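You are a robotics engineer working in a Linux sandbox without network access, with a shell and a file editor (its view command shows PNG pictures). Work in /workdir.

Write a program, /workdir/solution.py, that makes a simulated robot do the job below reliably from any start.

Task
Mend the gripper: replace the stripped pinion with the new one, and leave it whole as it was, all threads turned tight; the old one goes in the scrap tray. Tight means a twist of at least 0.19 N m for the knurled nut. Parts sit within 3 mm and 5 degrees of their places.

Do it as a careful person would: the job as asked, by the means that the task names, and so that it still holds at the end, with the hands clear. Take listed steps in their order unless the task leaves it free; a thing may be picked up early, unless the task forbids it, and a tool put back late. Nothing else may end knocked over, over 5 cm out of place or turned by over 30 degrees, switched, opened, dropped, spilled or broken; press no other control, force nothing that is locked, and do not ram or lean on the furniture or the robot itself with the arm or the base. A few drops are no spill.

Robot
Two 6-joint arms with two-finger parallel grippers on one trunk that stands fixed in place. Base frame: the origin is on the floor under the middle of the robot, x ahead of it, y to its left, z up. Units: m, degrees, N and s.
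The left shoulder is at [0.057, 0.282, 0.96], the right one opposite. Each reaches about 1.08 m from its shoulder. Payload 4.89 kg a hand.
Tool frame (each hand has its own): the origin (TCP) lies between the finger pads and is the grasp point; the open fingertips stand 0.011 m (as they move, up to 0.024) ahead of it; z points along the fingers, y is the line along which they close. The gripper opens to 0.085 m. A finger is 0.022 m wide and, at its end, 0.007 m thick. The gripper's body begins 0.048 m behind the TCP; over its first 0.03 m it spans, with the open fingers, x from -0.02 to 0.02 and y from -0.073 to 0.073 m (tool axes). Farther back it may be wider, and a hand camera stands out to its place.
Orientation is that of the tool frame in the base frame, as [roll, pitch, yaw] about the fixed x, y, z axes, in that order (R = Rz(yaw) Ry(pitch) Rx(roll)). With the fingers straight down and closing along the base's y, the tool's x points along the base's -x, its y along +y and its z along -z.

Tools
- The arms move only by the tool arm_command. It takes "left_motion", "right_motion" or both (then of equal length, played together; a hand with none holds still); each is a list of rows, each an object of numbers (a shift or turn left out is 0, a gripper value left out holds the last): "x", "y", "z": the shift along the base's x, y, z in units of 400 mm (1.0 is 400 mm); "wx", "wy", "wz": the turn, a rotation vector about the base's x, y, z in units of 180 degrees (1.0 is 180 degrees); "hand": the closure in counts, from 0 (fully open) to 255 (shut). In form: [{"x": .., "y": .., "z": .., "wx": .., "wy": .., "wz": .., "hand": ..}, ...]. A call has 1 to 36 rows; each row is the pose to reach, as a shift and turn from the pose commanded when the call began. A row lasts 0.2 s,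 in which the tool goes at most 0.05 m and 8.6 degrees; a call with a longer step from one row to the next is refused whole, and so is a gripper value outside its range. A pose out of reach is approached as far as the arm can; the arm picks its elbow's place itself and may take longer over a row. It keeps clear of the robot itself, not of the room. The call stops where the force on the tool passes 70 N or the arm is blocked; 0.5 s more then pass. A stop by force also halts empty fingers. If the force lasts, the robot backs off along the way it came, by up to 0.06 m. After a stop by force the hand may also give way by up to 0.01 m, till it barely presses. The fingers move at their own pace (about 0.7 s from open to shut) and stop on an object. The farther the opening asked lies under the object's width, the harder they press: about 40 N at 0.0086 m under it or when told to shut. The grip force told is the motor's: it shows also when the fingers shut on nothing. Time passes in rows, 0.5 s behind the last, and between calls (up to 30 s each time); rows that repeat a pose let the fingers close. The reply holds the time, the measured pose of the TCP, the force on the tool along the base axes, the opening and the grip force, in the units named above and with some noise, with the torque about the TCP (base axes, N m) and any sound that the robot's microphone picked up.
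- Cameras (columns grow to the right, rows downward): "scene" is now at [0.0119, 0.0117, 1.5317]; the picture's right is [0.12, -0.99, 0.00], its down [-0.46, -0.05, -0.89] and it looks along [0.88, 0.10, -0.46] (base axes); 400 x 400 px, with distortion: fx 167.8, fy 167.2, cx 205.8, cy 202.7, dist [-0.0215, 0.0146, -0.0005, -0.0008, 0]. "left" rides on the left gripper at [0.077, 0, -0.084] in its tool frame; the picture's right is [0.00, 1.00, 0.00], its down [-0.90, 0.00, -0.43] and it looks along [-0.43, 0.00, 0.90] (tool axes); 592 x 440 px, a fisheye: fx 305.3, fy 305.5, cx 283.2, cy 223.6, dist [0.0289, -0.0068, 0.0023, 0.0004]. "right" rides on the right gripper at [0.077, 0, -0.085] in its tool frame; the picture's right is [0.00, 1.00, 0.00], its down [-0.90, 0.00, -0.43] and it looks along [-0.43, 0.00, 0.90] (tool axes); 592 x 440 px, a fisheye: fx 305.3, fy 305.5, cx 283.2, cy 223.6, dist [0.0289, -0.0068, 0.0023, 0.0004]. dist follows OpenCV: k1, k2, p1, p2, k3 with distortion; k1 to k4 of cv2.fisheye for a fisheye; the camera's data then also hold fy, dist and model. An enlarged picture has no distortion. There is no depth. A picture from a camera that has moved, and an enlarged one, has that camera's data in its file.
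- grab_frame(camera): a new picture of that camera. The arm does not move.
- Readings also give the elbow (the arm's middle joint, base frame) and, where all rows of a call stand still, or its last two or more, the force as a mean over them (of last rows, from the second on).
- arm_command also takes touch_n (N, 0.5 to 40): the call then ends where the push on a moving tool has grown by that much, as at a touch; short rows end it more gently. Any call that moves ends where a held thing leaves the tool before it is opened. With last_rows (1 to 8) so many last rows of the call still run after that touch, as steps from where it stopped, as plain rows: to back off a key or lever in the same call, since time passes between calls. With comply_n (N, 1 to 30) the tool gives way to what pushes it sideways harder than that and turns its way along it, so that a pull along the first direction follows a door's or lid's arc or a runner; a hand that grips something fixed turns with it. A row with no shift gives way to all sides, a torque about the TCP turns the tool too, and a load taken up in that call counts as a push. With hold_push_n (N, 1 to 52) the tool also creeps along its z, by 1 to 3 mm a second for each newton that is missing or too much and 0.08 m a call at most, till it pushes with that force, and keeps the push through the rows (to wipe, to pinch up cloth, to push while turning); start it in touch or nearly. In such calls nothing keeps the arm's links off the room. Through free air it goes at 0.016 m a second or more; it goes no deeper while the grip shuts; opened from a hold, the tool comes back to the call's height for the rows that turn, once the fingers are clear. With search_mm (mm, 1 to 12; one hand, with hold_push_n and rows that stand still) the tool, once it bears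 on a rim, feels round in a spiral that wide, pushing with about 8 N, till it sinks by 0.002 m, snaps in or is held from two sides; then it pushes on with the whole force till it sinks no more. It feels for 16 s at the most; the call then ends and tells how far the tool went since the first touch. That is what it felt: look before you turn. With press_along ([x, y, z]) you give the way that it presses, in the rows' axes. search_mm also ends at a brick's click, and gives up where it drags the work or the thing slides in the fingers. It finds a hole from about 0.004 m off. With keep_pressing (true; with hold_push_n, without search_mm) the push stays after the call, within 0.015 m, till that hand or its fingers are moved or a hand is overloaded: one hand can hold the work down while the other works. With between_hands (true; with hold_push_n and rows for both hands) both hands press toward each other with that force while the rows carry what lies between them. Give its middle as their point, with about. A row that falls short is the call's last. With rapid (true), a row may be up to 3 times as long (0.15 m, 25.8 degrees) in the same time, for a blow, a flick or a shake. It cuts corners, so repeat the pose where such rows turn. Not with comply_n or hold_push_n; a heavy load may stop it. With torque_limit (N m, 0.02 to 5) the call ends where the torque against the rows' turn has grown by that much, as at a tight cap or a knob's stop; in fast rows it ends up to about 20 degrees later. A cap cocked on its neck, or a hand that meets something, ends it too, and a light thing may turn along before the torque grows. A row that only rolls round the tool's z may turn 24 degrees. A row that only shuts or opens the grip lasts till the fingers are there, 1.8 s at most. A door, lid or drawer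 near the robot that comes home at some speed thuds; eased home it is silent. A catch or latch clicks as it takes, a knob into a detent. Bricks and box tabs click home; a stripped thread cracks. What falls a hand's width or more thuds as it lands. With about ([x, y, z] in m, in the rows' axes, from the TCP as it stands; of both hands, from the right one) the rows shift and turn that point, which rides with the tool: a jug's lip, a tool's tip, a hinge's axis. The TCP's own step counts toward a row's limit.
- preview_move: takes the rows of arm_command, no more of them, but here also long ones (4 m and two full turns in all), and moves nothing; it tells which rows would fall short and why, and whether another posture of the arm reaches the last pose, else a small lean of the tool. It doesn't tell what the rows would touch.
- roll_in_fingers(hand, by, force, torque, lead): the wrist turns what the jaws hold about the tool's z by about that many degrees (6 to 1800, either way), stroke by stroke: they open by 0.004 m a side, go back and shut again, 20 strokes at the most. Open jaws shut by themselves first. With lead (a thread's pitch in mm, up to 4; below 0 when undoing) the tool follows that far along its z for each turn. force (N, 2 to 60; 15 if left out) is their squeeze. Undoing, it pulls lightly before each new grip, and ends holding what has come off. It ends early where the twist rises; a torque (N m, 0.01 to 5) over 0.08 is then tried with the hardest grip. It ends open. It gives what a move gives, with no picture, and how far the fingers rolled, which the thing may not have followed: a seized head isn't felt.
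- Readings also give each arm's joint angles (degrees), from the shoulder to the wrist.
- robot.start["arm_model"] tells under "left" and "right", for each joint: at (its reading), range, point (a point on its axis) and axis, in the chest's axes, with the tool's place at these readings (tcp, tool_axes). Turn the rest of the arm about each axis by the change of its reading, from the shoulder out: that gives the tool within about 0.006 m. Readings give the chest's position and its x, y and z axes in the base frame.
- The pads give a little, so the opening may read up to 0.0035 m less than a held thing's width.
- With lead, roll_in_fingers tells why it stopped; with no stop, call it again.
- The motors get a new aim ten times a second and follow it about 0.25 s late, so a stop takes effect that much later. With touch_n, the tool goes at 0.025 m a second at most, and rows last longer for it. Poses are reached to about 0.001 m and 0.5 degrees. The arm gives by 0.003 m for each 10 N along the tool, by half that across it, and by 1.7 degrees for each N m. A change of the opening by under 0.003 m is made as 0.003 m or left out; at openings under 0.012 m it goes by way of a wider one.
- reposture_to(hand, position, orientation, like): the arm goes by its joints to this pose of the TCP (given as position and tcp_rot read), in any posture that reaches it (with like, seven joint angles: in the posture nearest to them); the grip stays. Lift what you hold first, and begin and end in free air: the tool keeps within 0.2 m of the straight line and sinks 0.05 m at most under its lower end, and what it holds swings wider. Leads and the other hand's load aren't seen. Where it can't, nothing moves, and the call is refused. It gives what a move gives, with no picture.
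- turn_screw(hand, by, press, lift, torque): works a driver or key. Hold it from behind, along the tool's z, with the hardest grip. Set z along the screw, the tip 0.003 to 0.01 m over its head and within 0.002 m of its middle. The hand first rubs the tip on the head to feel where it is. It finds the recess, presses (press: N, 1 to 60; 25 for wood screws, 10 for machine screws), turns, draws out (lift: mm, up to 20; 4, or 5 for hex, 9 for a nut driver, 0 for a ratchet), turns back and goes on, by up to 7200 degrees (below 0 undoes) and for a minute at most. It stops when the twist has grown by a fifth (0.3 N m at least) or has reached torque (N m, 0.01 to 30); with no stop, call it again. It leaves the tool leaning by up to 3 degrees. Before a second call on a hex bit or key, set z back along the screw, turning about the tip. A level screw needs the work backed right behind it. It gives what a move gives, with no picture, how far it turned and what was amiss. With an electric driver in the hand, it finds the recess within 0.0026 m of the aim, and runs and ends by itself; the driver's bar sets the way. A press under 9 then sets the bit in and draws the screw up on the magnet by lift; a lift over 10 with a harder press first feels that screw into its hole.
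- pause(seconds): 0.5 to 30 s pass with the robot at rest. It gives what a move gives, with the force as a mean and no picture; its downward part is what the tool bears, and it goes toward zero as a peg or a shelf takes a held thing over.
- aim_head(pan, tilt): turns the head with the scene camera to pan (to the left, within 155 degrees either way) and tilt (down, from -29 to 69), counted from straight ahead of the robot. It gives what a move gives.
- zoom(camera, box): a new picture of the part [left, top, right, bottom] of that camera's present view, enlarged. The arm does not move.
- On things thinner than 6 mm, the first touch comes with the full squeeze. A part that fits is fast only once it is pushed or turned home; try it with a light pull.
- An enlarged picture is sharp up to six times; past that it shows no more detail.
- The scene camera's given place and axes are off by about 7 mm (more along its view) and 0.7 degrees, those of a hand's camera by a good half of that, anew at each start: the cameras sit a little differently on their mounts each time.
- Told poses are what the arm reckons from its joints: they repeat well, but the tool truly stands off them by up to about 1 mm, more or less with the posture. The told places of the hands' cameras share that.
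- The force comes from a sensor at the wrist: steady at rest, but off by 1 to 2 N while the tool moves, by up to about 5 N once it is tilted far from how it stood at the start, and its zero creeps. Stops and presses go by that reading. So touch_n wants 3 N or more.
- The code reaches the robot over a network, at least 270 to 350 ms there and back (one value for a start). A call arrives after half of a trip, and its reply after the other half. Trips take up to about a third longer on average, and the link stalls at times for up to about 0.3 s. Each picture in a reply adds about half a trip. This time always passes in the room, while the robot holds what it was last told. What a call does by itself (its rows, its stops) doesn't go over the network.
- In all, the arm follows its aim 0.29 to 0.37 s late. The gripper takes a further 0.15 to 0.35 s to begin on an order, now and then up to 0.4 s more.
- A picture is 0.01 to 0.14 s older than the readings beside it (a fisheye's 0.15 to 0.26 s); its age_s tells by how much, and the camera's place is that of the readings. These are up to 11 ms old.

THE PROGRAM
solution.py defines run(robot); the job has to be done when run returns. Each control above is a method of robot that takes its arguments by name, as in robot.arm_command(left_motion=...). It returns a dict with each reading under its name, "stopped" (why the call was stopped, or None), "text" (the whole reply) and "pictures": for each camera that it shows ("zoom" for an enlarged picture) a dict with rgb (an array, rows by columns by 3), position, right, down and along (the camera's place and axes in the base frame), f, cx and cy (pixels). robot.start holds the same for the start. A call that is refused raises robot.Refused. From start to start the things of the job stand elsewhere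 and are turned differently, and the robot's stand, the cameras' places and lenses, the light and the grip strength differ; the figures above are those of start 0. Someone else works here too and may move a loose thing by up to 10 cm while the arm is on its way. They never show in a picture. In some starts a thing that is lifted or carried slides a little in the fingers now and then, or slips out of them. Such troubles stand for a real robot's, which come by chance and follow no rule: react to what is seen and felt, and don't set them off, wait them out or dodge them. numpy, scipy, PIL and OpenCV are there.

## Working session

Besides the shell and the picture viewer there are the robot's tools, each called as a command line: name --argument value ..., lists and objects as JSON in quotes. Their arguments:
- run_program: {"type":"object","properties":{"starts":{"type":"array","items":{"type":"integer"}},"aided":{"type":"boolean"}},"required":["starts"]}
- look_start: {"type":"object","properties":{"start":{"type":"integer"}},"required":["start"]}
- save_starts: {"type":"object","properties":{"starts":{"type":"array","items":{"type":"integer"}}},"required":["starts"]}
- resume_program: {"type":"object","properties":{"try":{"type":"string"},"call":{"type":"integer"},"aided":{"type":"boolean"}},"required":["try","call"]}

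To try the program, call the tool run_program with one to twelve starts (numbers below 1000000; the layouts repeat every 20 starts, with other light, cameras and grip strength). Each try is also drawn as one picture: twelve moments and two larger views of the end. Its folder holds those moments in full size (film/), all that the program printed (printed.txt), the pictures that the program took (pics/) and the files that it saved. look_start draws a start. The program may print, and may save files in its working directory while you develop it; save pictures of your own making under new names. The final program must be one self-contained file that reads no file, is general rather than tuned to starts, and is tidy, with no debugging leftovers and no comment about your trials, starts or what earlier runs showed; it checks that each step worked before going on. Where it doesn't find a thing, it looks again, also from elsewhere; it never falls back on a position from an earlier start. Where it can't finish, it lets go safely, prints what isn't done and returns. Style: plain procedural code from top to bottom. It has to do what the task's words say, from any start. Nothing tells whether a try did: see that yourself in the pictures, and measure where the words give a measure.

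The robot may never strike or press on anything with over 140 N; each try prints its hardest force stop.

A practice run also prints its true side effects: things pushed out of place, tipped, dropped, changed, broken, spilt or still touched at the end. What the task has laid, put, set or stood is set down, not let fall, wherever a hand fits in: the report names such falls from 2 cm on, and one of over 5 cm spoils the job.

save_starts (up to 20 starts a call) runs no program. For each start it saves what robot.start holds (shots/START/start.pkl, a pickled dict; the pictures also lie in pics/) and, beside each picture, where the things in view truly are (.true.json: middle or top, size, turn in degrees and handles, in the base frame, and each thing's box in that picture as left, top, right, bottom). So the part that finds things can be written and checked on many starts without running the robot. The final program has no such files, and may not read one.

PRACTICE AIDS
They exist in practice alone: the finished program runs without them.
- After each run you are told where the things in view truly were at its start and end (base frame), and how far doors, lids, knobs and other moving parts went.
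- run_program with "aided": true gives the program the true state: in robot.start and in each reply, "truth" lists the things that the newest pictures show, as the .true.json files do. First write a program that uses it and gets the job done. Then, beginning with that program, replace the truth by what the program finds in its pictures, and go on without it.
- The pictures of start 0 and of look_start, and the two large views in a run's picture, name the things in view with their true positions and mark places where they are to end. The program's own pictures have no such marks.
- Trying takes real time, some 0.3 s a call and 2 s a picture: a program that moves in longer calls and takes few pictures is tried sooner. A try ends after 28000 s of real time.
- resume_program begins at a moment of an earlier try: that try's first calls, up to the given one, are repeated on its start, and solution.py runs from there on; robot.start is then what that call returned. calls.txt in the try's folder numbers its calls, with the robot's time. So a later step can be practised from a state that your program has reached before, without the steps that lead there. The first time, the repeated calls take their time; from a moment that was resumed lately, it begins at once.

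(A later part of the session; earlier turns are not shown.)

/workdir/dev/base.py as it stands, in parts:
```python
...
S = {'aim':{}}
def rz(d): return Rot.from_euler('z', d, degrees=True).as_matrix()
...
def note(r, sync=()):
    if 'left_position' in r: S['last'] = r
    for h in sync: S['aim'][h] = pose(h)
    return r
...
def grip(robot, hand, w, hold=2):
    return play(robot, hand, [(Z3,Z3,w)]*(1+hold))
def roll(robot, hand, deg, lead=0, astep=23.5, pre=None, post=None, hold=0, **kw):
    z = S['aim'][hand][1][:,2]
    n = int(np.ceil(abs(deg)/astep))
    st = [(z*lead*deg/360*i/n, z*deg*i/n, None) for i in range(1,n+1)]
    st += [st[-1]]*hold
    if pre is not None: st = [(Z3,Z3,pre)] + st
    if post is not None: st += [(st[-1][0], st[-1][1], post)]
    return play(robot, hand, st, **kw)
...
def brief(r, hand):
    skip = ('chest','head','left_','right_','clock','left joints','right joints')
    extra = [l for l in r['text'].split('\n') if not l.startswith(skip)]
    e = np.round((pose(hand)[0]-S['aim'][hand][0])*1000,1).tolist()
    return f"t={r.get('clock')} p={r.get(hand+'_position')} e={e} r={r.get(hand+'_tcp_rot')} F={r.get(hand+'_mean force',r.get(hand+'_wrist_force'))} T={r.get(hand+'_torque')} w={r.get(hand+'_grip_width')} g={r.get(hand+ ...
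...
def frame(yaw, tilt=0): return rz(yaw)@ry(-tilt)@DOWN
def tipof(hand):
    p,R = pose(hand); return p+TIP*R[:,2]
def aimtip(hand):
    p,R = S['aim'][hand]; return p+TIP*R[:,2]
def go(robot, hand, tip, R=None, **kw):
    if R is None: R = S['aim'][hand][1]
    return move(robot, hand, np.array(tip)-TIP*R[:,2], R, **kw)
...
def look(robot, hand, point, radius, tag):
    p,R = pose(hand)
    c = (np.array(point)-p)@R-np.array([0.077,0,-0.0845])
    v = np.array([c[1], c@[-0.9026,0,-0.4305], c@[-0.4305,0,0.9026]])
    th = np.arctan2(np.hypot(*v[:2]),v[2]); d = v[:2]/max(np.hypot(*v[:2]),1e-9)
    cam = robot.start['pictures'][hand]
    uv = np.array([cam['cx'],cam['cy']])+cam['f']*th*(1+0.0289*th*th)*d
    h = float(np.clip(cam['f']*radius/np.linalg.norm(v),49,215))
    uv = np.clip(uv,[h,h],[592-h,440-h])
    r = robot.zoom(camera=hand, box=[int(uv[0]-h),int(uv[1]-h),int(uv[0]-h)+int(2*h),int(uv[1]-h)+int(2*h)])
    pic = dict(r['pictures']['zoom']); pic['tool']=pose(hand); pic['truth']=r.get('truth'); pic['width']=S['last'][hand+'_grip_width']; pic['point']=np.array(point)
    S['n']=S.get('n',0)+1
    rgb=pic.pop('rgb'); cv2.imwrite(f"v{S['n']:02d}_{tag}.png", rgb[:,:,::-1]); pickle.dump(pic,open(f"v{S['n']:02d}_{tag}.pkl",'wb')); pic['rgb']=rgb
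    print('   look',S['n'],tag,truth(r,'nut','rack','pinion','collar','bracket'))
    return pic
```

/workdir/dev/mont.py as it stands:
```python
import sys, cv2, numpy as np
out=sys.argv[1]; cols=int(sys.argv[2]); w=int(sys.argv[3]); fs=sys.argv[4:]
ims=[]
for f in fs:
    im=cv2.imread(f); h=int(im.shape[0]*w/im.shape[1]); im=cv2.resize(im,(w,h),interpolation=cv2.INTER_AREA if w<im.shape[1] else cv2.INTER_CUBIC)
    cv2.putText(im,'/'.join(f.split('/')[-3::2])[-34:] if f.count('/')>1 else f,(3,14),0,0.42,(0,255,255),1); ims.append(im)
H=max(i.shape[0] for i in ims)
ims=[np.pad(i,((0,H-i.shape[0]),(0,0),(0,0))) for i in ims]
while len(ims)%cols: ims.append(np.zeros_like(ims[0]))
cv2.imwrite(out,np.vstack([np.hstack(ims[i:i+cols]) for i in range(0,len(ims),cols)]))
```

```bash
cd /workdir; ls -ld --time-style=full-iso runs/007*; ls runs/007_start0 | head -70 | tr '\n' ' '; grep -v '^   look' runs/007_start0/printed.txt | cut -c1-190 | sed -n '6,200p' | grep -v -e '^back' -e '^over' -e '^near' -e '^up' | head -90
```

```text
drwxr-xr-x 4 agent agent 4096 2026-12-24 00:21:16.083444298 +0000 runs/007_start0
drwxr-xr-x 4 agent agent 4096 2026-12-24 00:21:15.491444276 +0000 runs/007_start1
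drwxr-xr-x 4 agent agent 4096 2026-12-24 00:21:06.987443966 +0000 runs/007_start13
drwxr-xr-x 4 agent agent 4096 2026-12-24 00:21:16.071444298 +0000 runs/007_start7
calls.txt film film.png head.pkl head.png pics printed.txt solution.py v01_cal0.pkl v01_cal0.png v02_cal1.pkl v02_cal1.png v03_cal2.pkl v03_cal2.png v04_cal3.pkl v04_cal3.png v05_cal4.pkl v05_cal4.png v06_nut0_pre.pkl v06_nut0_pre.png v07_nut0_held.pkl v07_nut0_held.png v08_nut0_parked.pkl v08_nut0_parked.png v09_nut1_pre.pkl v09_nut1_pre.png v10_nut1_held.pkl v10_nut1_held.png v11_nut1_parked.pkl v11_nut1_parked.png v12_bracket_on.pkl v12_bracket_on.png v13_bracket_held.pkl v13_bracket_held.png v14_bracket_carried.pkl v14_bracket_carried.png v15_bracket_parked.pkl v15_bracket_parked.png v16_collar_on.pkl v16_collar_on.png v17_collar_pre.pkl v17_collar_pre.png v18_collar_held.pkl v18_collar_held.png v19_collar_parked.pkl v19_collar_parked.png v20_old_on.pkl v20_old_on.png v21_old_pre.pkl v21_old_pre.png v22_old_held.pkl v22_old_held.png v23_empty.pkl v23_empty.png v24_scrap.pkl v24_scrap.png v25_empty2.pkl v25_empty2.png nut 0 -25.491998679963494 0.0
touch t=27.6 p=[0.8361, 0.0496, 0.8609] e=[0.1, -0.4, 2.3] r=[180.0, 0.1, 154.8] F=[-0.97, 0.76, 4.86] T=[-0.02, 0.07, 0.01] w=0.0143 g=0.1 j3,6=[42.0, -8.6] stop=None []
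tip z [0.83613727 0.04958246 0.83730004]
down t=31.7 p=[0.8358, 0.0494, 0.8549] e=[-0.2, -0.6, -0.2] r=[180.0, 0.0, 154.3] F=[-0.1, 0.0, 0.5] T=[-0.01, 0.0, 0.01] w=0.0357 g=0.1 j3,6=[42.5, -9.1] stop=None []
grip t=34.2 p=[0.836, 0.0497, 0.8552] e=[0.0, -0.3, 0.1] r=[179.9, 0.0, 154.3] F=[0.07, 0.34, 0.47] T=[-0.02, -0.03, 0.03] w=0.0248 g=40.1 j3,6=[42.5, -9.1] stop=None []
tip [0.83601786 0.04973712 0.83160004]
break t=37.0 p=[0.8361, 0.0497, 0.8553] e=[0.1, -0.3, 0.2] r=[179.9, 0.0, 174.3] F=[0.2, 0.1, 0.0] T=[-0.04, 0.03, 0.0] w=0.0315 g=0.1 j3,6=[42.3, 10.9] stop=None []
r90 t=38.9 p=[0.836, 0.0497, 0.8552] e=[0.0, -0.3, 0.1] r=[180.0, 0.1, 64.5] F=[-0.2, -0.2, 0.0] T=[0.03, -0.02, 0.01] w=0.0315 g=0.1 j3,6=[42.4, -99.0] stop=None []
grip t=40.7 p=[0.8358, 0.0497, 0.8553] e=[-0.2, -0.3, 0.2] r=[180.0, 0.0, 64.6] F=[-0.55, 0.12, 0.02] T=[0.0, -0.04, -0.01] w=0.0245 g=5.2 j3,6=[42.4, -98.8] stop=None []
tip [0.8358 0.0497 0.8317]
centre [0.83585477 0.04981488 0.8315    ]
undo t=50.3 p=[0.836, 0.0499, 0.8562] e=[0.1, 0.1, 0.2] r=[-179.9, 0.1, -28.6] F=[0.0, 0.0, -0.1] T=[0.01, 0.0, 0.01] w=0.0318 g=0.1 j3,6=[42.3, 168.0] stop=None []
undo t=59.4 p=[0.8358, 0.0498, 0.857] e=[-0.1, -0.0, 0.0] r=[-179.9, 0.1, -28.6] F=[0.1, 0.0, -0.1] T=[-0.01, 0.02, -0.01] w=0.0318 g=0.0 j3,6=[42.2, 168.0] stop=None []
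undo t=69.7 p=[0.8358, 0.0501, 0.857] e=[-0.1, 0.3, 0.1] r=[-180.0, -0.1, -28.6] F=[0.2, 0.0, -0.2] T=[0.0, 0.01, 0.01] w=0.0325 g=0.0 j3,6=[42.6, 167.9] stop=None []
undo t=78.9 p=[0.8361, 0.0499, 0.8574] e=[0.2, 0.1, -0.4] r=[-179.9, 0.0, -28.7] F=[0.0, 0.3, 0.3] T=[-0.06, 0.01, 0.0] w=0.0325 g=0.0 j3,6=[42.3, 167.9] stop=None []
undo t=88.1 p=[0.836, 0.0496, 0.8589] e=[0.1, -0.2, 0.1] r=[-179.9, 0.0, -28.5] F=[0.4, 0.1, -0.1] T=[-0.02, 0.04, 0.0] w=0.0325 g=0.0 j3,6=[42.1, 168.1] stop=None []
undo t=97.1 p=[0.8359, 0.0499, 0.8594] e=[0.0, 0.1, -0.3] r=[-179.9, 0.1, -28.4] F=[-0.1, 0.2, 0.0] T=[-0.04, -0.03, 0.0] w=0.0318 g=0.0 j3,6=[42.0, 168.2] stop=None []
undo t=106.3 p=[0.8359, 0.0496, 0.8602] e=[0.0, -0.2, -0.4] r=[179.9, 0.0, -28.9] F=[0.1, -0.1, -0.2] T=[0.01, 0.02, 0.0] w=0.0315 g=0.1 j3,6=[42.1, 167.7] stop=None []
home t=108.8 p=[0.8358, 0.0494, 0.8605] e=[-0.1, -0.4, -0.1] r=[-179.9, 0.0, 154.5] F=[-0.1, 0.6, 0.2] T=[-0.08, -0.02, 0.0] w=0.0315 g=0.1 j3,6=[42.1, -9.0] stop=None []
deep t=110.1 p=[0.8359, 0.0494, 0.8578] e=[0.0, -0.4, -0.3] r=[-179.9, 0.0, 154.7] F=[0.2, 0.0, -0.1] T=[-0.01, 0.02, 0.02] w=0.0315 g=0.1 j3,6=[42.3, -8.8] stop=None []
grip t=111.7 p=[0.8359, 0.0495, 0.8578] e=[0.0, -0.3, -0.3] r=[-179.9, 0.0, 154.7] F=[0.35, 0.36, 0.17] T=[0.0, -0.01, 0.02] w=0.0245 g=40.1 j3,6=[42.3, -8.8] stop=None []
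pull t=113.2 p=[0.8358, 0.0495, 0.8599] e=[-0.1, -0.3, -0.2] r=[-179.9, 0.0, 154.7] F=[0.13, 0.11, -0.12] T=[0.0, 0.04, 0.0] w=0.0245 g=39.7 j3,6=[42.1, -8.8] stop=None []
lift t=114.6 p=[0.8357, 0.0494, 0.8711] e=[-0.2, -0.4, -0.5] r=[-179.9, 0.0, 154.7] F=[0.2, 0.3, -0.2] T=[-0.06, 0.01, -0.01] w=0.0245 g=39.8 j3,6=[41.3, -8.8] stop=None []
lift t=116.0 p=[0.8355, 0.0496, 0.8914] e=[-0.4, -0.2, -0.2] r=[-179.9, 0.0, 154.7] F=[0.3, -0.1, -0.4] T=[0.0, 0.04, -0.01] w=0.0245 g=39.8 j3,6=[39.6, -8.8] stop=None []
set t=123.7 p=[0.7776, 0.1502, 0.7689] e=[0.6, 0.2, 1.3] r=[180.0, 0.0, -179.9] F=[-0.44, 0.01, 2.84] T=[-0.01, 0.05, 0.02] w=0.0245 g=39.9 j3,6=[73.0, 10.7] stop=None []
nut 1 -23.32741723193836 6.0
touch t=134.3 p=[0.9162, 0.051, 0.8615] e=[0.5, 0.0, 3.0] r=[180.0, 6.1, 156.7] F=[0.55, 0.17, 4.99] T=[-0.03, 0.11, 0.0] w=0.0143 g=0.0 j3,6=[17.2, -8.4] stop=None []
tip z [0.91850331 0.05000804 0.83803362]
down t=138.4 p=[0.916, 0.051, 0.8569] e=[0.3, 0.0, -0.0] r=[180.0, 6.0, 156.7] F=[0.0, 0.0, 0.1] T=[0.0, -0.01, 0.01] w=0.0353 g=0.1 j3,6=[17.8, -8.4] stop=None []
grip t=140.8 p=[0.9159, 0.0508, 0.8571] e=[0.2, -0.2, 0.2] r=[180.0, 6.1, 156.7] F=[0.1, -0.53, 0.0] T=[0.03, 0.04, 0.01] w=0.0248 g=39.7 j3,6=[17.8, -8.4] stop=None []
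tip [0.91820331 0.04980804 0.83363362]
break t=143.1 p=[0.9159, 0.0508, 0.8567] e=[0.2, -0.2, -0.2] r=[-178.0, 5.6, 176.9] F=[0.4, 0.3, -0.3] T=[-0.05, 0.07, -0.01] w=0.0325 g=0.0 j3,6=[17.3, 11.7] stop=None []
r90 t=145.2 p=[0.9161, 0.0506, 0.8569] e=[0.4, -0.4, -0.0] r=[174.2, 0.1, 66.7] F=[0.3, 0.0, -0.2] T=[-0.02, 0.04, 0.0] w=0.0325 g=0.1 j3,6=[16.8, -98.4] stop=None []
grip t=146.9 p=[0.9159, 0.0507, 0.8568] e=[0.2, -0.3, -0.1] r=[174.2, 0.1, 66.7] F=[-0.22, 0.12, 0.11] T=[0.03, 0.07, -0.02] w=0.0245 g=6.8 j3,6=[16.8, -98.4] stop=None []
tip [0.91807422 0.04971902 0.83332085]
centre [0.91812683 0.04984102 0.83347559]
undo t=156.6 p=[0.9159, 0.0508, 0.8573] e=[0.1, -0.1, -0.6] r=[-179.5, -6.1, -27.0] F=[0.6, 0.1, -0.3] T=[-0.02, 0.09, 0.0] w=0.0318 g=0.1 j3,6=[18.0, 167.9] stop=None []
undo t=166.1 p=[0.9158, 0.0506, 0.8582] e=[0.1, -0.3, -0.6] r=[-179.5, -6.0, -26.8] F=[0.4, 0.1, -0.4] T=[-0.01, 0.05, 0.0] w=0.0318 g=0.1 j3,6=[17.2, 168.1] stop=None []
undo t=176.6 p=[0.9159, 0.0509, 0.8586] e=[0.3, -0.0, -0.1] r=[-179.8, -5.9, -26.9] F=[0.6, -0.1, -0.2] T=[0.01, 0.09, 0.0] w=0.0318 g=0.1 j3,6=[17.0, 168.0] stop=None []
undo t=185.9 p=[0.916, 0.0505, 0.8596] e=[0.5, -0.5, -0.1] r=[-179.6, -5.9, -26.8] F=[0.5, 0.0, -0.5] T=[-0.01, 0.07, -0.01] w=0.0318 g=0.0 j3,6=[16.7, 168.1] stop=None []
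undo t=195.4 p=[0.9157, 0.0509, 0.8606] e=[0.3, -0.1, 0.0] r=[-179.4, -6.0, -27.2] F=[0.2, 0.2, -0.5] T=[-0.03, 0.02, 0.0] w=0.0325 g=0.0 j3,6=[17.4, 167.8] stop=None []
undo t=204.6 p=[0.9158, 0.0509, 0.8612] e=[0.5, -0.1, -0.3] r=[-179.8, -6.0, -26.7] F=[0.8, -0.1, -0.5] T=[0.01, 0.11, 0.01] w=0.0318 g=0.0 j3,6=[16.8, 168.2] stop=None []
undo t=214.0 p=[0.9158, 0.0505, 0.8622] e=[0.6, -0.6, -0.2] r=[-179.6, -6.0, -26.9] F=[0.8, -0.1, -0.4] T=[0.01, 0.11, 0.01] w=0.0318 g=0.0 j3,6=[16.7, 168.1] stop=None []
home t=216.6 p=[0.9155, 0.0505, 0.8622] e=[0.3, -0.6, -0.2] r=[-179.9, 6.2, 156.5] F=[0.4, -0.3, -0.5] T=[0.03, 0.06, 0.01] w=0.0318 g=0.0 j3,6=[17.7, -8.6] stop=None []
deep t=217.8 p=[0.9157, 0.0503, 0.8578] e=[-0.2, -0.5, -0.2] r=[-179.9, 6.2, 156.7] F=[0.4, -0.4, -0.1] T=[0.05, 0.07, 0.02] w=0.0318 g=0.1 j3,6=[18.3, -8.4] stop=None []
grip t=219.6 p=[0.9158, 0.0505, 0.8576] e=[-0.1, -0.3, -0.4] r=[-179.9, 6.2, 156.7] F=[0.83, 0.26, -0.05] T=[0.03, 0.07, 0.02] w=0.0245 g=40.4 j3,6=[18.3, -8.4] stop=None []
pull t=221.2 p=[0.9157, 0.0506, 0.8598] e=[-0.2, -0.2, -0.2] r=[-179.9, 6.2, 156.7] F=[1.03, 0.2, -0.46] T=[0.01, 0.09, 0.01] w=0.0245 g=39.9 j3,6=[18.0, -8.4] stop=None []
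lift t=222.6 p=[0.9159, 0.0503, 0.8708] e=[0.0, -0.5, -0.7] r=[-179.9, 6.2, 156.7] F=[0.7, 0.0, -0.7] T=[-0.02, 0.11, -0.01] w=0.0245 g=39.9 j3,6=[16.0, -8.4] stop=None []
lift t=223.9 p=[0.9059, 0.0505, 0.8906] e=[0.0, -0.3, -0.9] r=[-179.9, 6.2, 156.7] F=[0.7, -0.1, -0.5] T=[0.03, 0.1, 0.0] w=0.0245 g=39.2 j3,6=[20.7, -8.3] stop=None []
set t=231.9 p=[0.7751, 0.1996, 0.769] e=[0.6, -0.4, 1.5] r=[179.9, 6.0, 179.8] F=[-0.72, 0.11, 3.64] T=[0.0, 0.02, 0.01] w=0.0245 g=39.9 j3,6=[82.8, 6.9] stop=None []
down t=242.3 p=[0.877, 0.0496, 0.842] e=[0.0, -0.2, -0.6] r=[179.9, 0.0, 179.8] F=[-0.1, -0.2, 0.0] T=[0.03, 0.0, 0.01] w=0.0413 g=0.1 j3,6=[25.4, 15.7] stop=None []
grip t=244.1 p=[0.877, 0.0495, 0.8422] e=[0.0, -0.3, -0.4] r=[179.9, 0.0, 179.8] F=[0.19, -0.29, 0.37] T=[0.02, 0.04, 0.0] w=0.0318 g=39.9 j3,6=[25.4, 15.7] stop=None []
lift t=246.9 p=[0.877, 0.0497, 0.8622] e=[0.0, -0.1, -0.4] r=[179.9, 0.0, 179.8] F=[0.2, 0.0, -0.9] T=[0.0, 0.04, 0.0] w=0.0318 g=40.1 j3,6=[23.3, 15.7] stop=None []
lift t=248.2 p=[0.8766, 0.0495, 0.8977] e=[-0.4, -0.3, -0.9] r=[179.9, 0.0, 179.8] F=[0.0, 0.2, -0.6] T=[-0.03, 0.01, -0.02] w=0.0318 g=39.4 j3,6=[17.6, 15.7] stop=None []
set t=256.1 p=[0.7768, 0.2744, 0.7651] e=[-0.2, -0.6, 0.5] r=[179.9, 0.0, 90.0] F=[0.13, 0.01, 1.98] T=[-0.06, -0.02, 0.01] w=0.0318 g=39.7 j3,6=[81.3, -89.1] stop=None []
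down t=266.1 p=[0.8772, 0.0496, 0.8308] e=[0.2, -0.2, -0.3] r=[179.9, 0.0, 90.0] F=[0.0, -0.3, 0.3] T=[0.02, 0.0, 0.0] w=0.0301 g=0.0 j3,6=[26.7, -74.2] stop=None []
grip t=268.7 p=[0.8773, 0.0496, 0.8307] e=[0.3, -0.2, -0.4] r=[179.9, 0.0, 90.0] F=[0.05, -0.19, 0.24] T=[0.02, 0.04, 0.01] w=0.0147 g=39.7 j3,6=[26.7, -74.2] stop=None []
lift t=270.6 p=[0.8772, 0.0495, 0.8528] e=[0.2, -0.3, -0.8] r=[179.9, 0.0, 90.0] F=[0.2, -0.2, -0.1] T=[0.03, 0.03, -0.01] w=0.0147 g=40.1 j3,6=[24.6, -74.2] stop=None []
lift t=272.4 p=[0.8765, 0.0494, 0.898] e=[-0.5, -0.4, -0.6] r=[179.9, 0.0, 90.0] F=[0.1, -0.2, -0.5] T=[0.01, 0.01, 0.0] w=0.0147 g=39.5 j3,6=[18.2, -74.2] stop=None []
set t=280.1 p=[0.7773, 0.0999, 0.765] e=[0.3, -0.1, -0.1] r=[-179.9, 0.2, -179.8] F=[-0.03, -0.18, 0.85] T=[0.05, 0.0, 0.01] w=0.014 g=39.8 j3,6=[68.7, 14.5] stop=None []
down t=292.8 p=[0.8773, 0.0491, 0.8199] e=[0.3, -0.7, -0.7] r=[-179.8, 0.1, 90.0] F=[0.2, -0.2, 0.6] T=[0.03, 0.02, 0.02] w=0.0301 g=0.1 j3,6=[26.9, -74.2] stop=None []
grip t=295.2 p=[0.8772, 0.0491, 0.8199] e=[0.2, -0.7, -0.7] r=[-179.8, 0.1, 90.0] F=[0.21, -0.08, 0.34] T=[0.03, 0.0, 0.01] w=0.0178 g=39.9 j3,6=[27.0, -74.2] stop=None []
lift t=297.0 p=[0.8773, 0.0493, 0.8353] e=[0.3, -0.5, -0.3] r=[-179.8, 0.1, 90.0] F=[0.4, 0.0, -0.3] T=[-0.01, 0.04, 0.0] w=0.0178 g=39.9 j3,6=[25.7, -74.2] stop=None []
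lift t=299.3 p=[0.8775, 0.0492, 0.9037] e=[0.5, -0.6, 0.1] r=[-179.8, 0.1, 90.0] F=[0.1, 0.0, -0.3] T=[0.0, 0.0, -0.02] w=0.0168 g=39.8 j3,6=[15.4, -74.2] stop=None []
set t=308.0 p=[0.8674, 0.2299, 0.7794] e=[0.0, 0.0, 0.0] r=[-180.0, -0.2, 166.8] F=[-0.2, -0.1, 0.8] T=[0.01, -0.05, 0.0] w=0.0168 g=39.9 j3,6=[55.8, -9.2] stop=stopped in row 7 (left hand):
STUDS [array([0.83585477, 0.04981488, 0.        ]), array([0.91812683, 0.04984102, 0.        ])] [(np.float64(-25.491998679963494), np.float64(0.0)), (np.float64(-23.32741723193836), np.floa
       [ 3.30015771e-17,  1.00000000e+00,  8.45398456e-20],
       [-1.36462923e-19, -8.45398456e-20, -1.00000000e+00]])), 'right': (array([ 0.45, -0.5 ,  1.1 ]), array([[-1.00000000e+00, -2.30690373e-22, -4.70329093e-19],
       [-1.47766812e-22,  1.00000000e+00,  1.59610422e-19],
       [ 1.57121489e-19,  3.41596562e-20, -1.00000000e+00]]))}
```

```bash
cd /workdir; D=runs/007_start0; python3 dev/mont.py /tmp/a.png 5 360 $D/head.png $D/v0[1-9]*.png $D/v1[0-4]*.png;  python3 dev/mont.py /tmp/b.png 4 450 $D/v1[5-9]*.png $D/v2*.png; grep 'look' $D/printed.txt | sed -n '16,23p' | sed 's/(.rack jaw[^)]*),//g; s/(.knurled[^)]*),\?//g;s/(.new pinion[^)]*),//g' | cut -c1-250
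```

```text
   look 16 collar_on [   ('brass collar', [0.877, 0.05, 0.811], -90.0, 0), ('shaft bracket', [0.777, 0.275, 0.746], -180.0, 0),  ('stripped pinion', [0.877, 0.049, 0.795], 0.0, 0)]
   look 17 collar_pre [   ('brass collar', [0.877, 0.05, 0.811], -90.0, 0), ('shaft bracket', [0.777, 0.275, 0.746], -180.0, 0),  ('stripped pinion', [0.877, 0.049, 0.795], 0.0, 0)]
   look 18 collar_held [   ('brass collar', [0.877, 0.05, 0.878], -91.0, 0), ('shaft bracket', [0.777, 0.275, 0.746], -180.0, 0),  ('stripped pinion', [0.877, 0.049, 0.795], 0.0, 0)]
   look 19 collar_parked [   ('brass collar', [0.777, 0.1, 0.745], -25.0, 0), ('shaft bracket', [0.777, 0.275, 0.746], -180.0, 0), ]
   look 20 old_on [   ('shaft bracket', [0.777, 0.275, 0.746], -180.0, 0),  ('stripped pinion', [0.877, 0.049, 0.795], 0.0, 0)]
   look 21 old_pre [   ('shaft bracket', [0.777, 0.275, 0.746], -180.0, 0),  ('stripped pinion', [0.877, 0.049, 0.795], 0.0, 0)]
   look 22 old_held [   ('shaft bracket', [0.777, 0.275, 0.746], -180.0, 0),  ('stripped pinion', [0.878, 0.05, 0.879], 26.0, 2)]
   look 23 empty [   ('shaft bracket', [0.777, 0.275, 0.746], -180.0, 0),  ('stripped pinion', [0.878, 0.05, 0.879], 26.0, 2)]
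```

View /tmp/a.png

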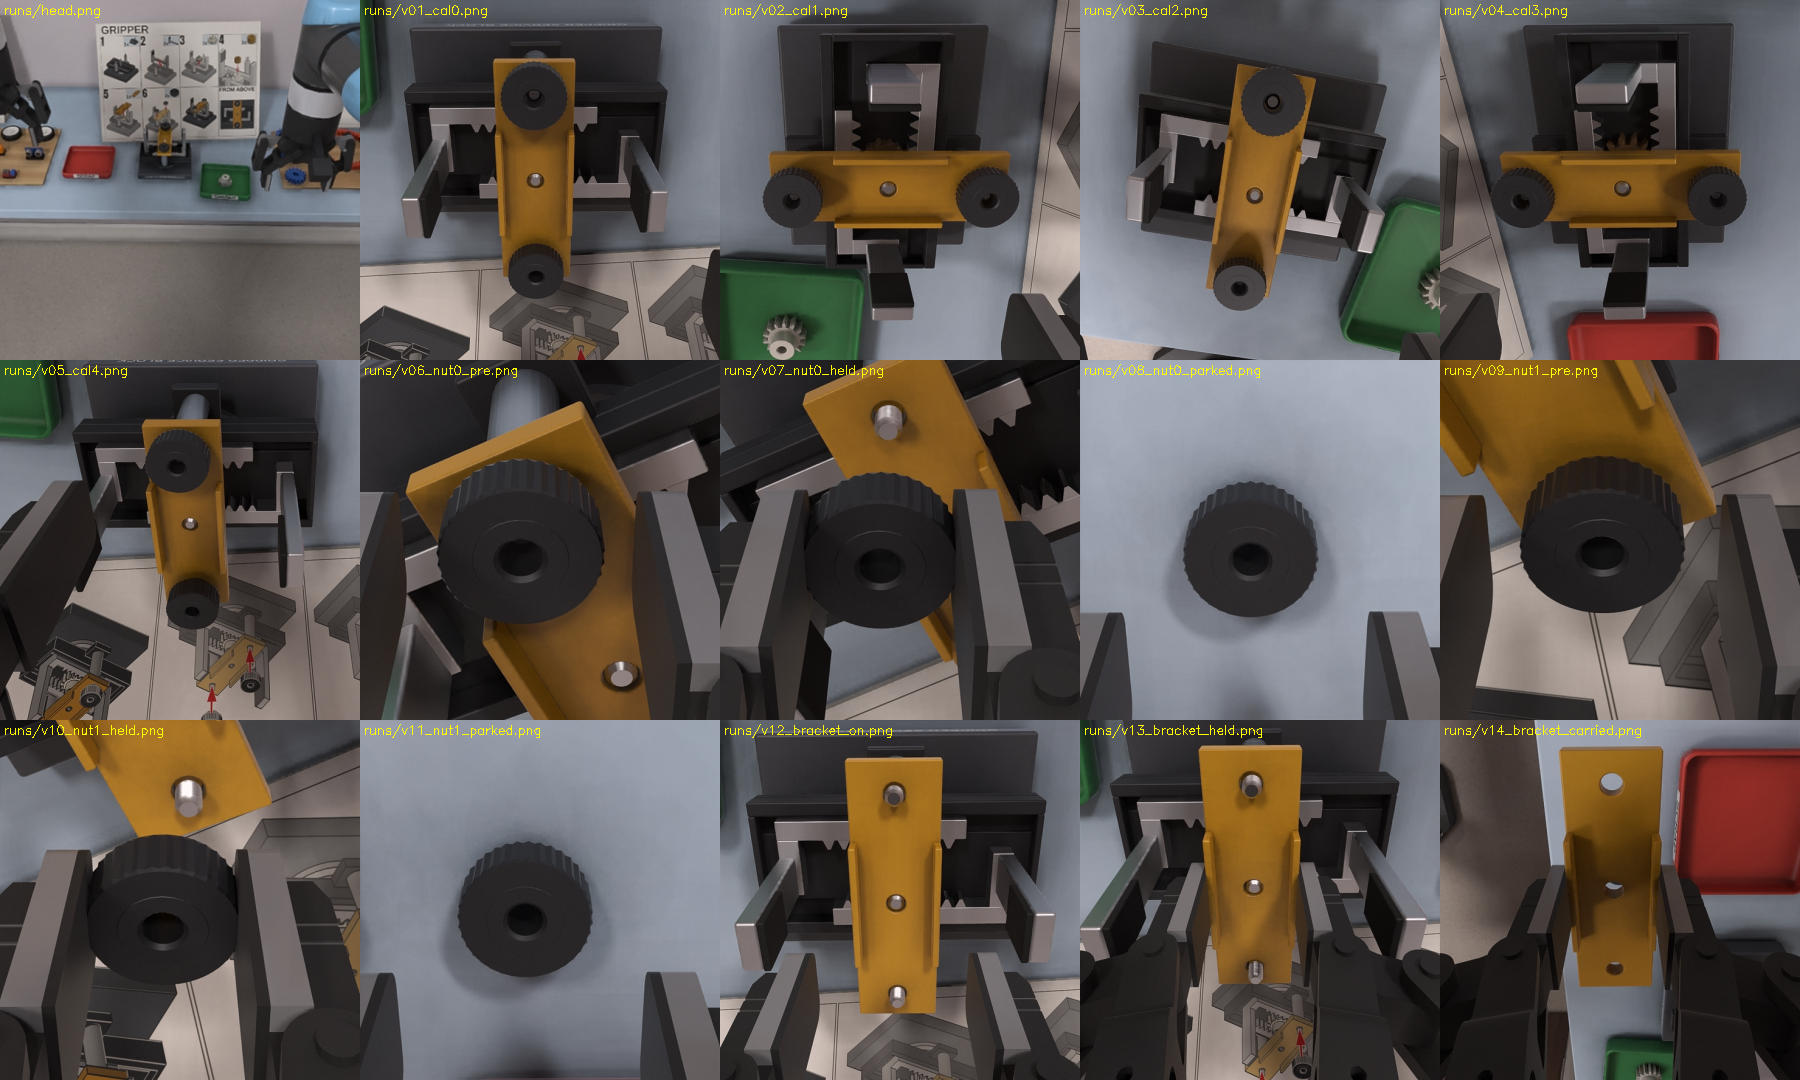

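View /tmp/b.png

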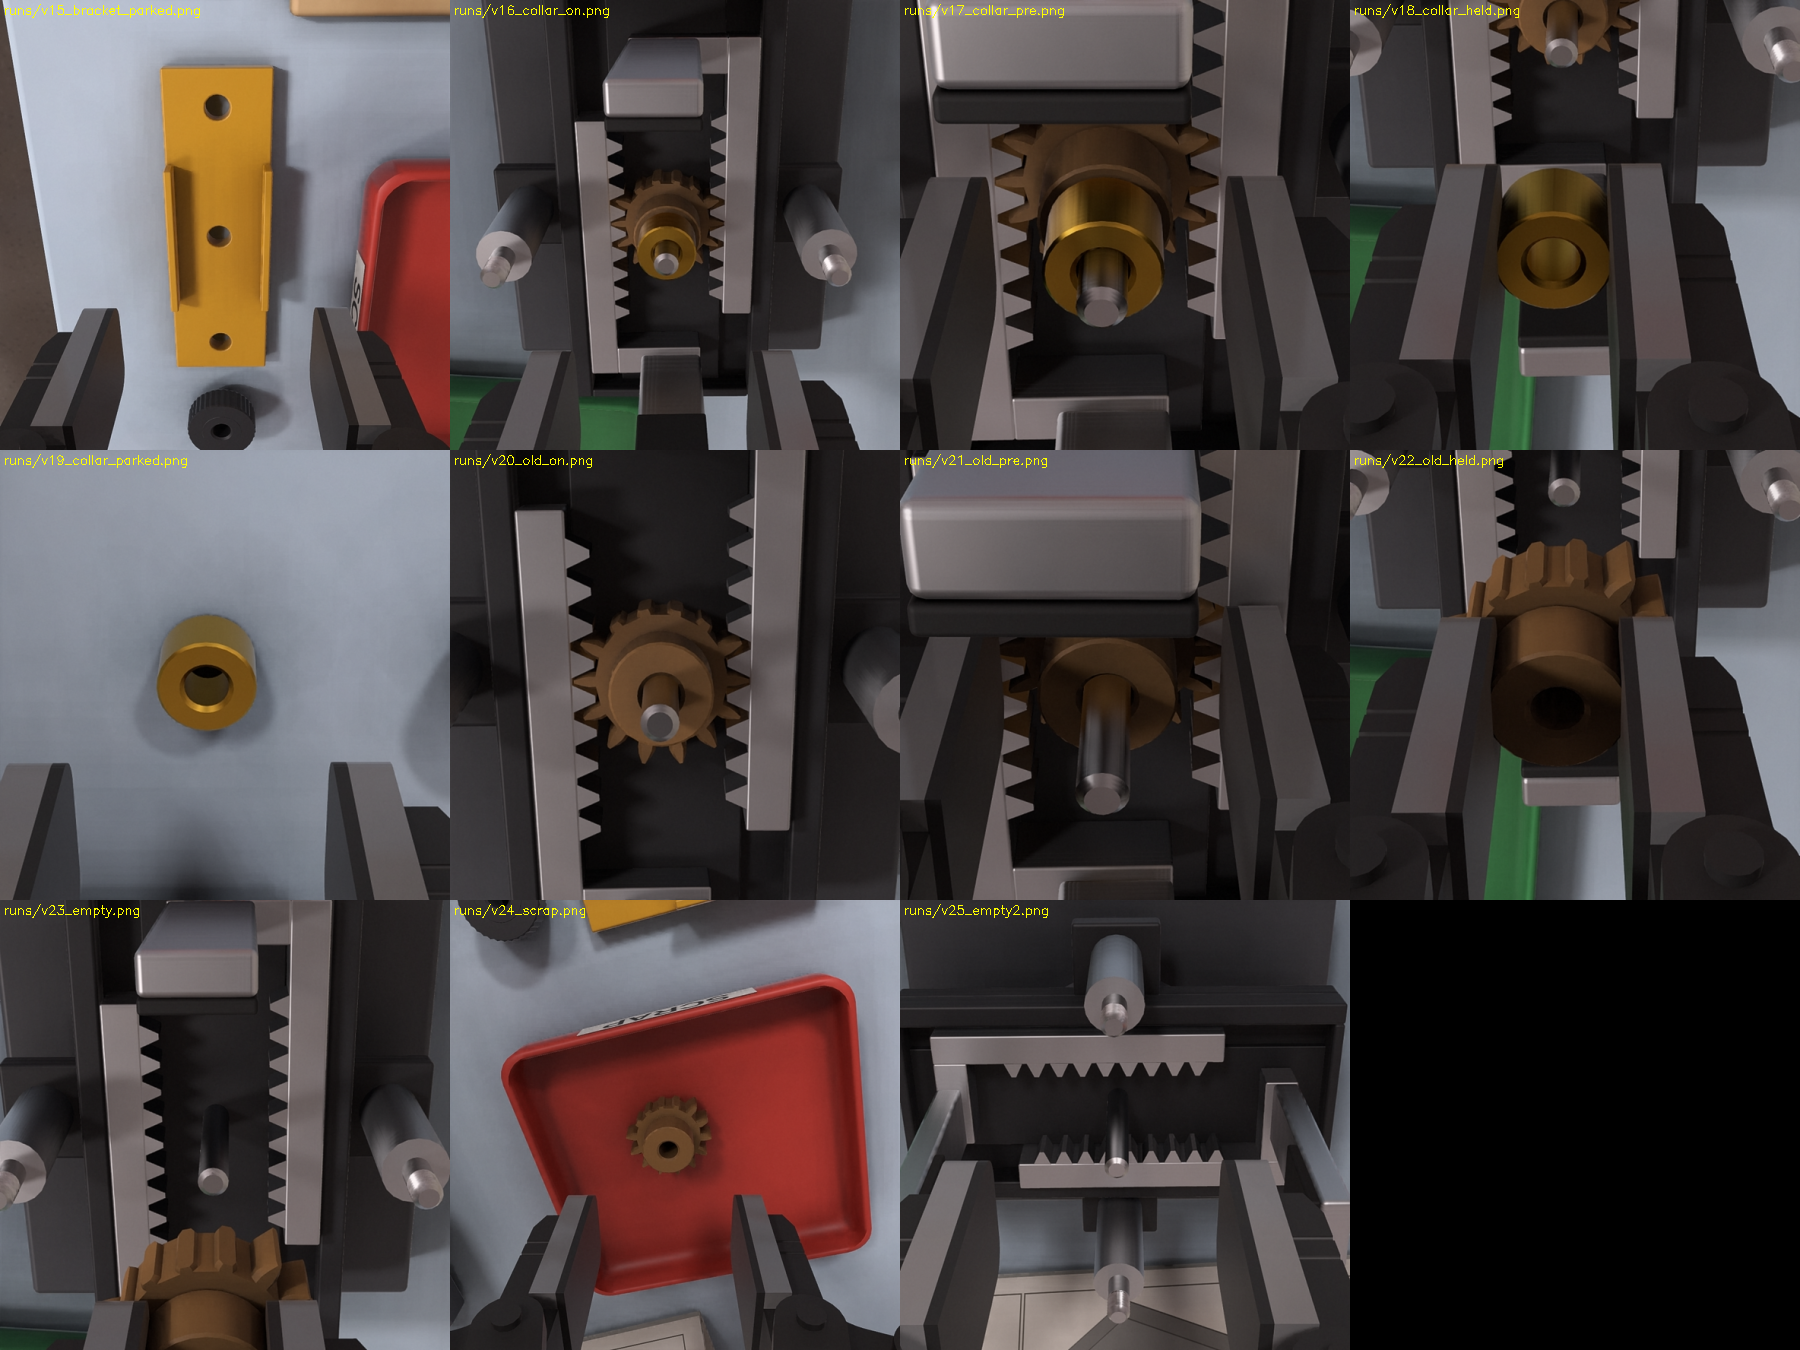

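```bash
cd /workdir; sed -i "s/cam = robot.start\['pictures'\]\[hand\]/cam = S.get('cam') or robot.start['pictures'][hand]/" dev/base.py
sed -i "s/stop={r\['stopped'\]} {extra}\"/stop={(r['stopped'] or '')[:60]} {[e for e in extra if not e.startswith('stopped')]}\"/" dev/base.py
cat > dev/e6.py <<'E'
def run(robot):
    note(robot.pause(seconds=0.5), ['left','right'])
    H='left'; s=1
    def P(tag, r): print(tag, 'tipz=%.4f'%tipof(H)[2], brief(r,H)); return r
    r=robot.grab_frame(camera=H); S['cam']=r['pictures'][H]
    G=np.array([0.777,0.05,0]); C=np.array([0.77682,0.05013,0]); studs=[np.array([0.73578,0.05016,0]),np.array([0.81786,0.05011,0])]
    def j6(): return S['last'][H+'_joint angles'][6]*s
    def wind(to, **kw): return roll(robot,H,j6()-to,**kw)
    def fetch(p, z, yaw, w, name):
        p=np.array([*p[:2],0])
        go(robot,H,p+[0,0,0.87],frame(yaw+90 if name!='bracket' else yaw),grip=w+0.014)
        go(robot,H,p+[0,0,z+0.035],hold=1)
        look(robot,H,p+[0,0,z],0.03 if name!='bracket' else 0.07,name+'_loose')
        go(robot,H,p+[0,0,z],step=0.015)
        if name!='bracket':
            P('centre',grip(robot,H,w-0.003,0)); grip(robot,H,w+0.008,0); roll(robot,H,90)
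        P('grip',grip(robot,H,w-0.005,1))
        go(robot,H,p+[0,0,0.875],step=0.025,hold=1)
        look(robot,H,aimtip(H),0.03 if name!='bracket' else 0.06,name+'_held')
    def probe(c, z0, z1, offs, R):
        for o in offs:
            go(robot,H,c+[o[0]/1000,o[1]/1000,z0],rz(o[2])@R,hold=1)
            P(f'probe{o}',go(robot,H,c+[o[0]/1000,o[1]/1000,z1],step=0.002,hold=2))
            go(robot,H,c+[o[0]/1000,o[1]/1000,z0],step=0.005)
    ph=(86%25.714); yaw=-90-ph
    fetch([0.766,-0.104],0.757,yaw,0.018,'new')
    R=frame(-90)
    go(robot,H,C+[0,0,0.875],R,hold=1); look(robot,H,aimtip(H),0.04,'new_over')
    probe(C,0.839,0.832,[(0,0,0),(0,1,0),(0,1.7,0),(0,-2.4,0),(1.7,0,0)],R)
    go(robot,H,C+[0,0,0.839],R)
    P('on',go(robot,H,C+[0,0,0.811],step=0.003,hold=1)); look(robot,H,C+[0,0,0.80],0.03,'new_on')
    probe(C,0.811,0.803,[(0,0,0),(0,0,3),(0,0,-6),(0,0,12)],R)
    look(robot,H,C+[0,0,0.80],0.03,'new_on')
    go(robot,H,C+[0,0,0.811],R)
    P('seat',go(robot,H,C+[0,0,0.796],step=0.002,hold=2))
    grip(robot,H,0.028,0)
    go(robot,H,C+[0,0,0.875]); go(robot,H,C+[0,-0.03,0.875],hold=1); look(robot,H,C+[0,0,0.795],0.04,'new_in')
    fetch([0.677,0.1],0.7425,0,0.015,'collar')
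    go(robot,H,C+[0,0,0.875],R,hold=1); look(robot,H,aimtip(H),0.04,'collar_over')
    probe(C,0.8285,0.8215,[(0,0,0),(0,1.7,0),(0,-2.4,0)],R)
    go(robot,H,C+[0,0,0.8285],R)
    P('seat',go(robot,H,C+[0,0,0.8065],step=0.003,hold=2))
    grip(robot,H,0.026,0)
    go(robot,H,C+[0,0,0.875],hold=1); look(robot,H,C+[0,0,0.81],0.04,'collar_in')
    fetch([0.678,0.2744],0.742,-90,0.032,'bracket')
    R=frame(0)
    go(robot,H,C+[0,0,0.875],R,hold=1); look(robot,H,aimtip(H),0.06,'bracket_over')
    probe(C,0.839,0.831,[(0,0,0),(1,0,0),(-1.7,0,0),(0,0,2)],R)
    go(robot,H,C+[0,0,0.839],R)
    P('seat',go(robot,H,C+[0,0,0.818],step=0.002,hold=2))
    grip(robot,H,0.042,0)
    go(robot,H,C+[0,0,0.875],hold=1); look(robot,H,C+[0,0,0.82],0.06,'bracket_in')
    fetch([0.678,0.15],0.7455,0,0.025,'nut')
    c=studs[0]
    go(robot,H,c+[0,0,0.87],R); 
    probe(c,0.8425,0.8345,[(0,0,0),(1,0,0),(-1.7,0,0),(0,2.4,0)],R)
    go(robot,H,c+[0,0,0.8425],R)
    P('wind',wind(168))
    P('on',go(robot,H,c+[0,0,0.8335],step=0.002,hold=2))
    look(robot,H,c+[0,0,0.84],0.03,'nut_on')
    print(S['aim'])
E
cat dev/base.py dev/e6.py > solution.py; tail -3 runs/007_start1/calls.txt
```

```text
145 314.1 s arm_command
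146 316.1 s arm_command
147 316.6 s zoom
```

resume_program --try "007_start1" --call 146 --aided true

```text
start 1: the program ran to its end; ended at 538 s after 130 calls; force stops 0; side effects: grip nut0 is still touched; picture: runs/008_start1/film.png
truly, at the start (base frame, m): rack jaw middle [0.784, 0.06, 0.817], turned -90.0 degrees; rack jaw middle [0.77, 0.04, 0.817], turned 90.0 degrees; new pinion middle [0.766, -0.104, 0.754], turned -86.0 degrees; shaft bracket middle [0.777, 0.05, 0.823], turned -90.0 degrees; knurled nut middle [0.736, 0.05, 0.83], turned -90.0 degrees; knurled nut middle [0.818, 0.05, 0.83], turned -90.0 degrees; stripped pinion middle [0.777, 0.049, 0.795], turned 0.0 degrees; grip scrap top [0.777, 0.24, 0.744], turned -90.0 degrees; motor driver middle [0.722, 0.425, 0.758], turned -90.0 degrees; range sensor middle [0.792, 0.38, 0.763], turned -90.0 degrees; scrap tray middle [0.777, 0.24, 0.749], turned -90.0 degrees; control board middle [0.737, 0.495, 0.758], turned -90.0 degrees; planet gear middle [0.727, -0.267, 0.755], turned -90.0 degrees; beacon middle [0.807, 0.47, 0.762], turned -90.0 degrees; rover wheel middle [0.882, 0.377, 0.756], turned -90.0 degrees; module board middle [0.807, 0.47, 0.744], turned -90.0 degrees
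truly, at the end (base frame, m): rack jaw middle [0.782, 0.061, 0.817], turned -90.0 degrees; rack jaw middle [0.768, 0.041, 0.817], turned 90.0 degrees; new pinion middle [0.775, 0.051, 0.805], turned -68.0 degrees; brass collar middle [0.775, 0.051, 0.821], turned -89.0 degrees; shaft bracket middle [0.653, 0.315, 0.746], turned -177.0 degrees; knurled nut middle [0.736, 0.05, 0.837], turned -74.0 degrees; knurled nut middle [0.677, 0.199, 0.747], turned 127.0 degrees; stripped pinion middle [0.768, 0.23, 0.754], turned 75.0 degrees; grip scrap top [0.777, 0.24, 0.744], turned -90.0 degrees; gripper body middle [0.775, 0.051, 0.785], turned -90.0 degrees; spares tray middle [0.766, -0.104, 0.749], turned -86.0 degrees; scrap tray middle [0.777, 0.24, 0.749], turned -90.0 degrees; leaflet middle [0.985, 0.095, 0.873], turned -90.0 degrees; planet gear middle [0.727, -0.267, 0.755], turned -90.0 degrees; planet gear middle [0.807, -0.267, 0.755], turned -90.0 degrees; range sensor middle [0.792, 0.38, 0.763], turned -90.0 degrees
9, -0.49, -0.65] T=[0.03, -0.07, 0.02] w=0.0248 g=27.9 j3,6=[92.5, 12.0] stop= []
   look 16 nut_held [('rack jaw', [0.785, 0.06, 0.817], -90.0, 1), ('rack jaw', [0.77, 0.039, 0.817], 90.0, 1), ('new pinion', [0.777, 0.05, 0.805], -68.0, 0), ('brass collar', [0.777, 0.05, 0.821], -89.0, 0), ('shaft bracket', [0.653, 0.315, 0.746], -177.0, 0), ('knurled nut', [0.678, 0.15, 0.876], 145.0, 0), ('knurled nut', [0.677, 0.199, 0.747], 127.0, 0), ('stripped pinion', [0.768, 0.23, 0.754], 75.0, 0)]
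probe(0, 0, 0) tipz=0.8345 t=513.9 p=[0.7357, 0.05, 0.8581] e=[-0.1, -0.2, 0.0] r=[179.9, -0.4, 179.9] F=[-0.47, -0.13, 0.74] T=[0.09, -0.1, 0.01] w=0.0248 g=28.0 j3,6=[68.5, 18.5] stop= []
probe(1, 0, 0) tipz=0.8347 t=519.1 p=[0.7362, 0.05, 0.8583] e=[-0.6, -0.2, 0.2] r=[179.8, -0.5, 179.8] F=[-3.47, -0.02, 0.64] T=[0.09, -0.07, -0.02] w=0.0248 g=27.7 j3,6=[68.4, 18.5] stop= []
probe(-1.7, 0, 0) tipz=0.8354 t=524.3 p=[0.7345, 0.0499, 0.859] e=[0.4, -0.3, 0.9] r=[179.8, -0.3, 179.9] F=[1.1, -0.28, 0.04] T=[0.1, -0.21, 0.01] w=0.0243 g=26.2 j3,6=[68.9, 18.6] stop= []
probe(0, 2.4, 0) tipz=0.8353 t=529.5 p=[0.7337, 0.0513, 0.8589] e=[-2.1, -1.3, 0.8] r=[-179.8, -0.7, 179.8] F=[-5.36, -2.19, 1.79] T=[-0.12, 0.02, 0.01] w=0.0243 g=26.2 j3,6=[68.9, 18.3] stop= []
wind tipz=0.8428 t=534.5 p=[0.7358, 0.05, 0.8664] e=[0.0, -0.2, 0.3] r=[179.7, -0.2, -30.8] F=[-0.3, -0.1, -0.3] T=[0.01, -0.07, -0.03] w=0.0243 g=26.4 j3,6=[68.9, 167.8] stop= []
on tipz=0.8363 t=536.9 p=[0.7358, 0.0498, 0.8599] e=[0.0, -0.4, 2.8] r=[179.8, -0.2, -30.3] F=[-1.52, -0.01, 6.14] T=[0.13, 0.03, -0.02] w=0.0243 g=26.0 j3,6=[69.1, 168.3] stop= []
   look 17 nut_on [('rack jaw', [0.782, 0.061, 0.817], -90.0, 1), ('rack jaw', [0.768, 0.041, 0.817], 90.0, 1), ('new pinion', [0.775, 0.051, 0.805], -68.0, 0), ('brass collar', [0.775, 0.051, 0.821], -89.0, 0), ('shaft bracket', [0.653, 0.315, 0.746], -177.0, 0), ('knurled nut', [0.736, 0.05, 0.837], -74.0, 1), ('knurled nut', [0.677, 0.199, 0.747], 127.0, 0), ('stripped pinion', [0.768, 0.23, 0.754], 75.0, 0)]
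{'left': (array([0.73578, 0.05016, 0.8571 ]), array([[ 8.61629160e-01, -5.07538363e-01, -1.03359590e-19],
       [-5.07538363e-01, -8.61629160e-01, -5.83520168e-20],
       [-2.66160928e-19,  2.19440790e-19, -1.00000000e+00]])), 'right': (array([ 0.4495, -0.5   ,  1.1   ]), array([[-9.99998477e-01, -1.74532837e-03, -2.13741080e-19],
       [-1.74532837e-03,  9.99998477e-01,  1.22464493e-16],
       [ 1.20370622e-35,  1.22464680e-16, -1.00000000e+00]]))}
```

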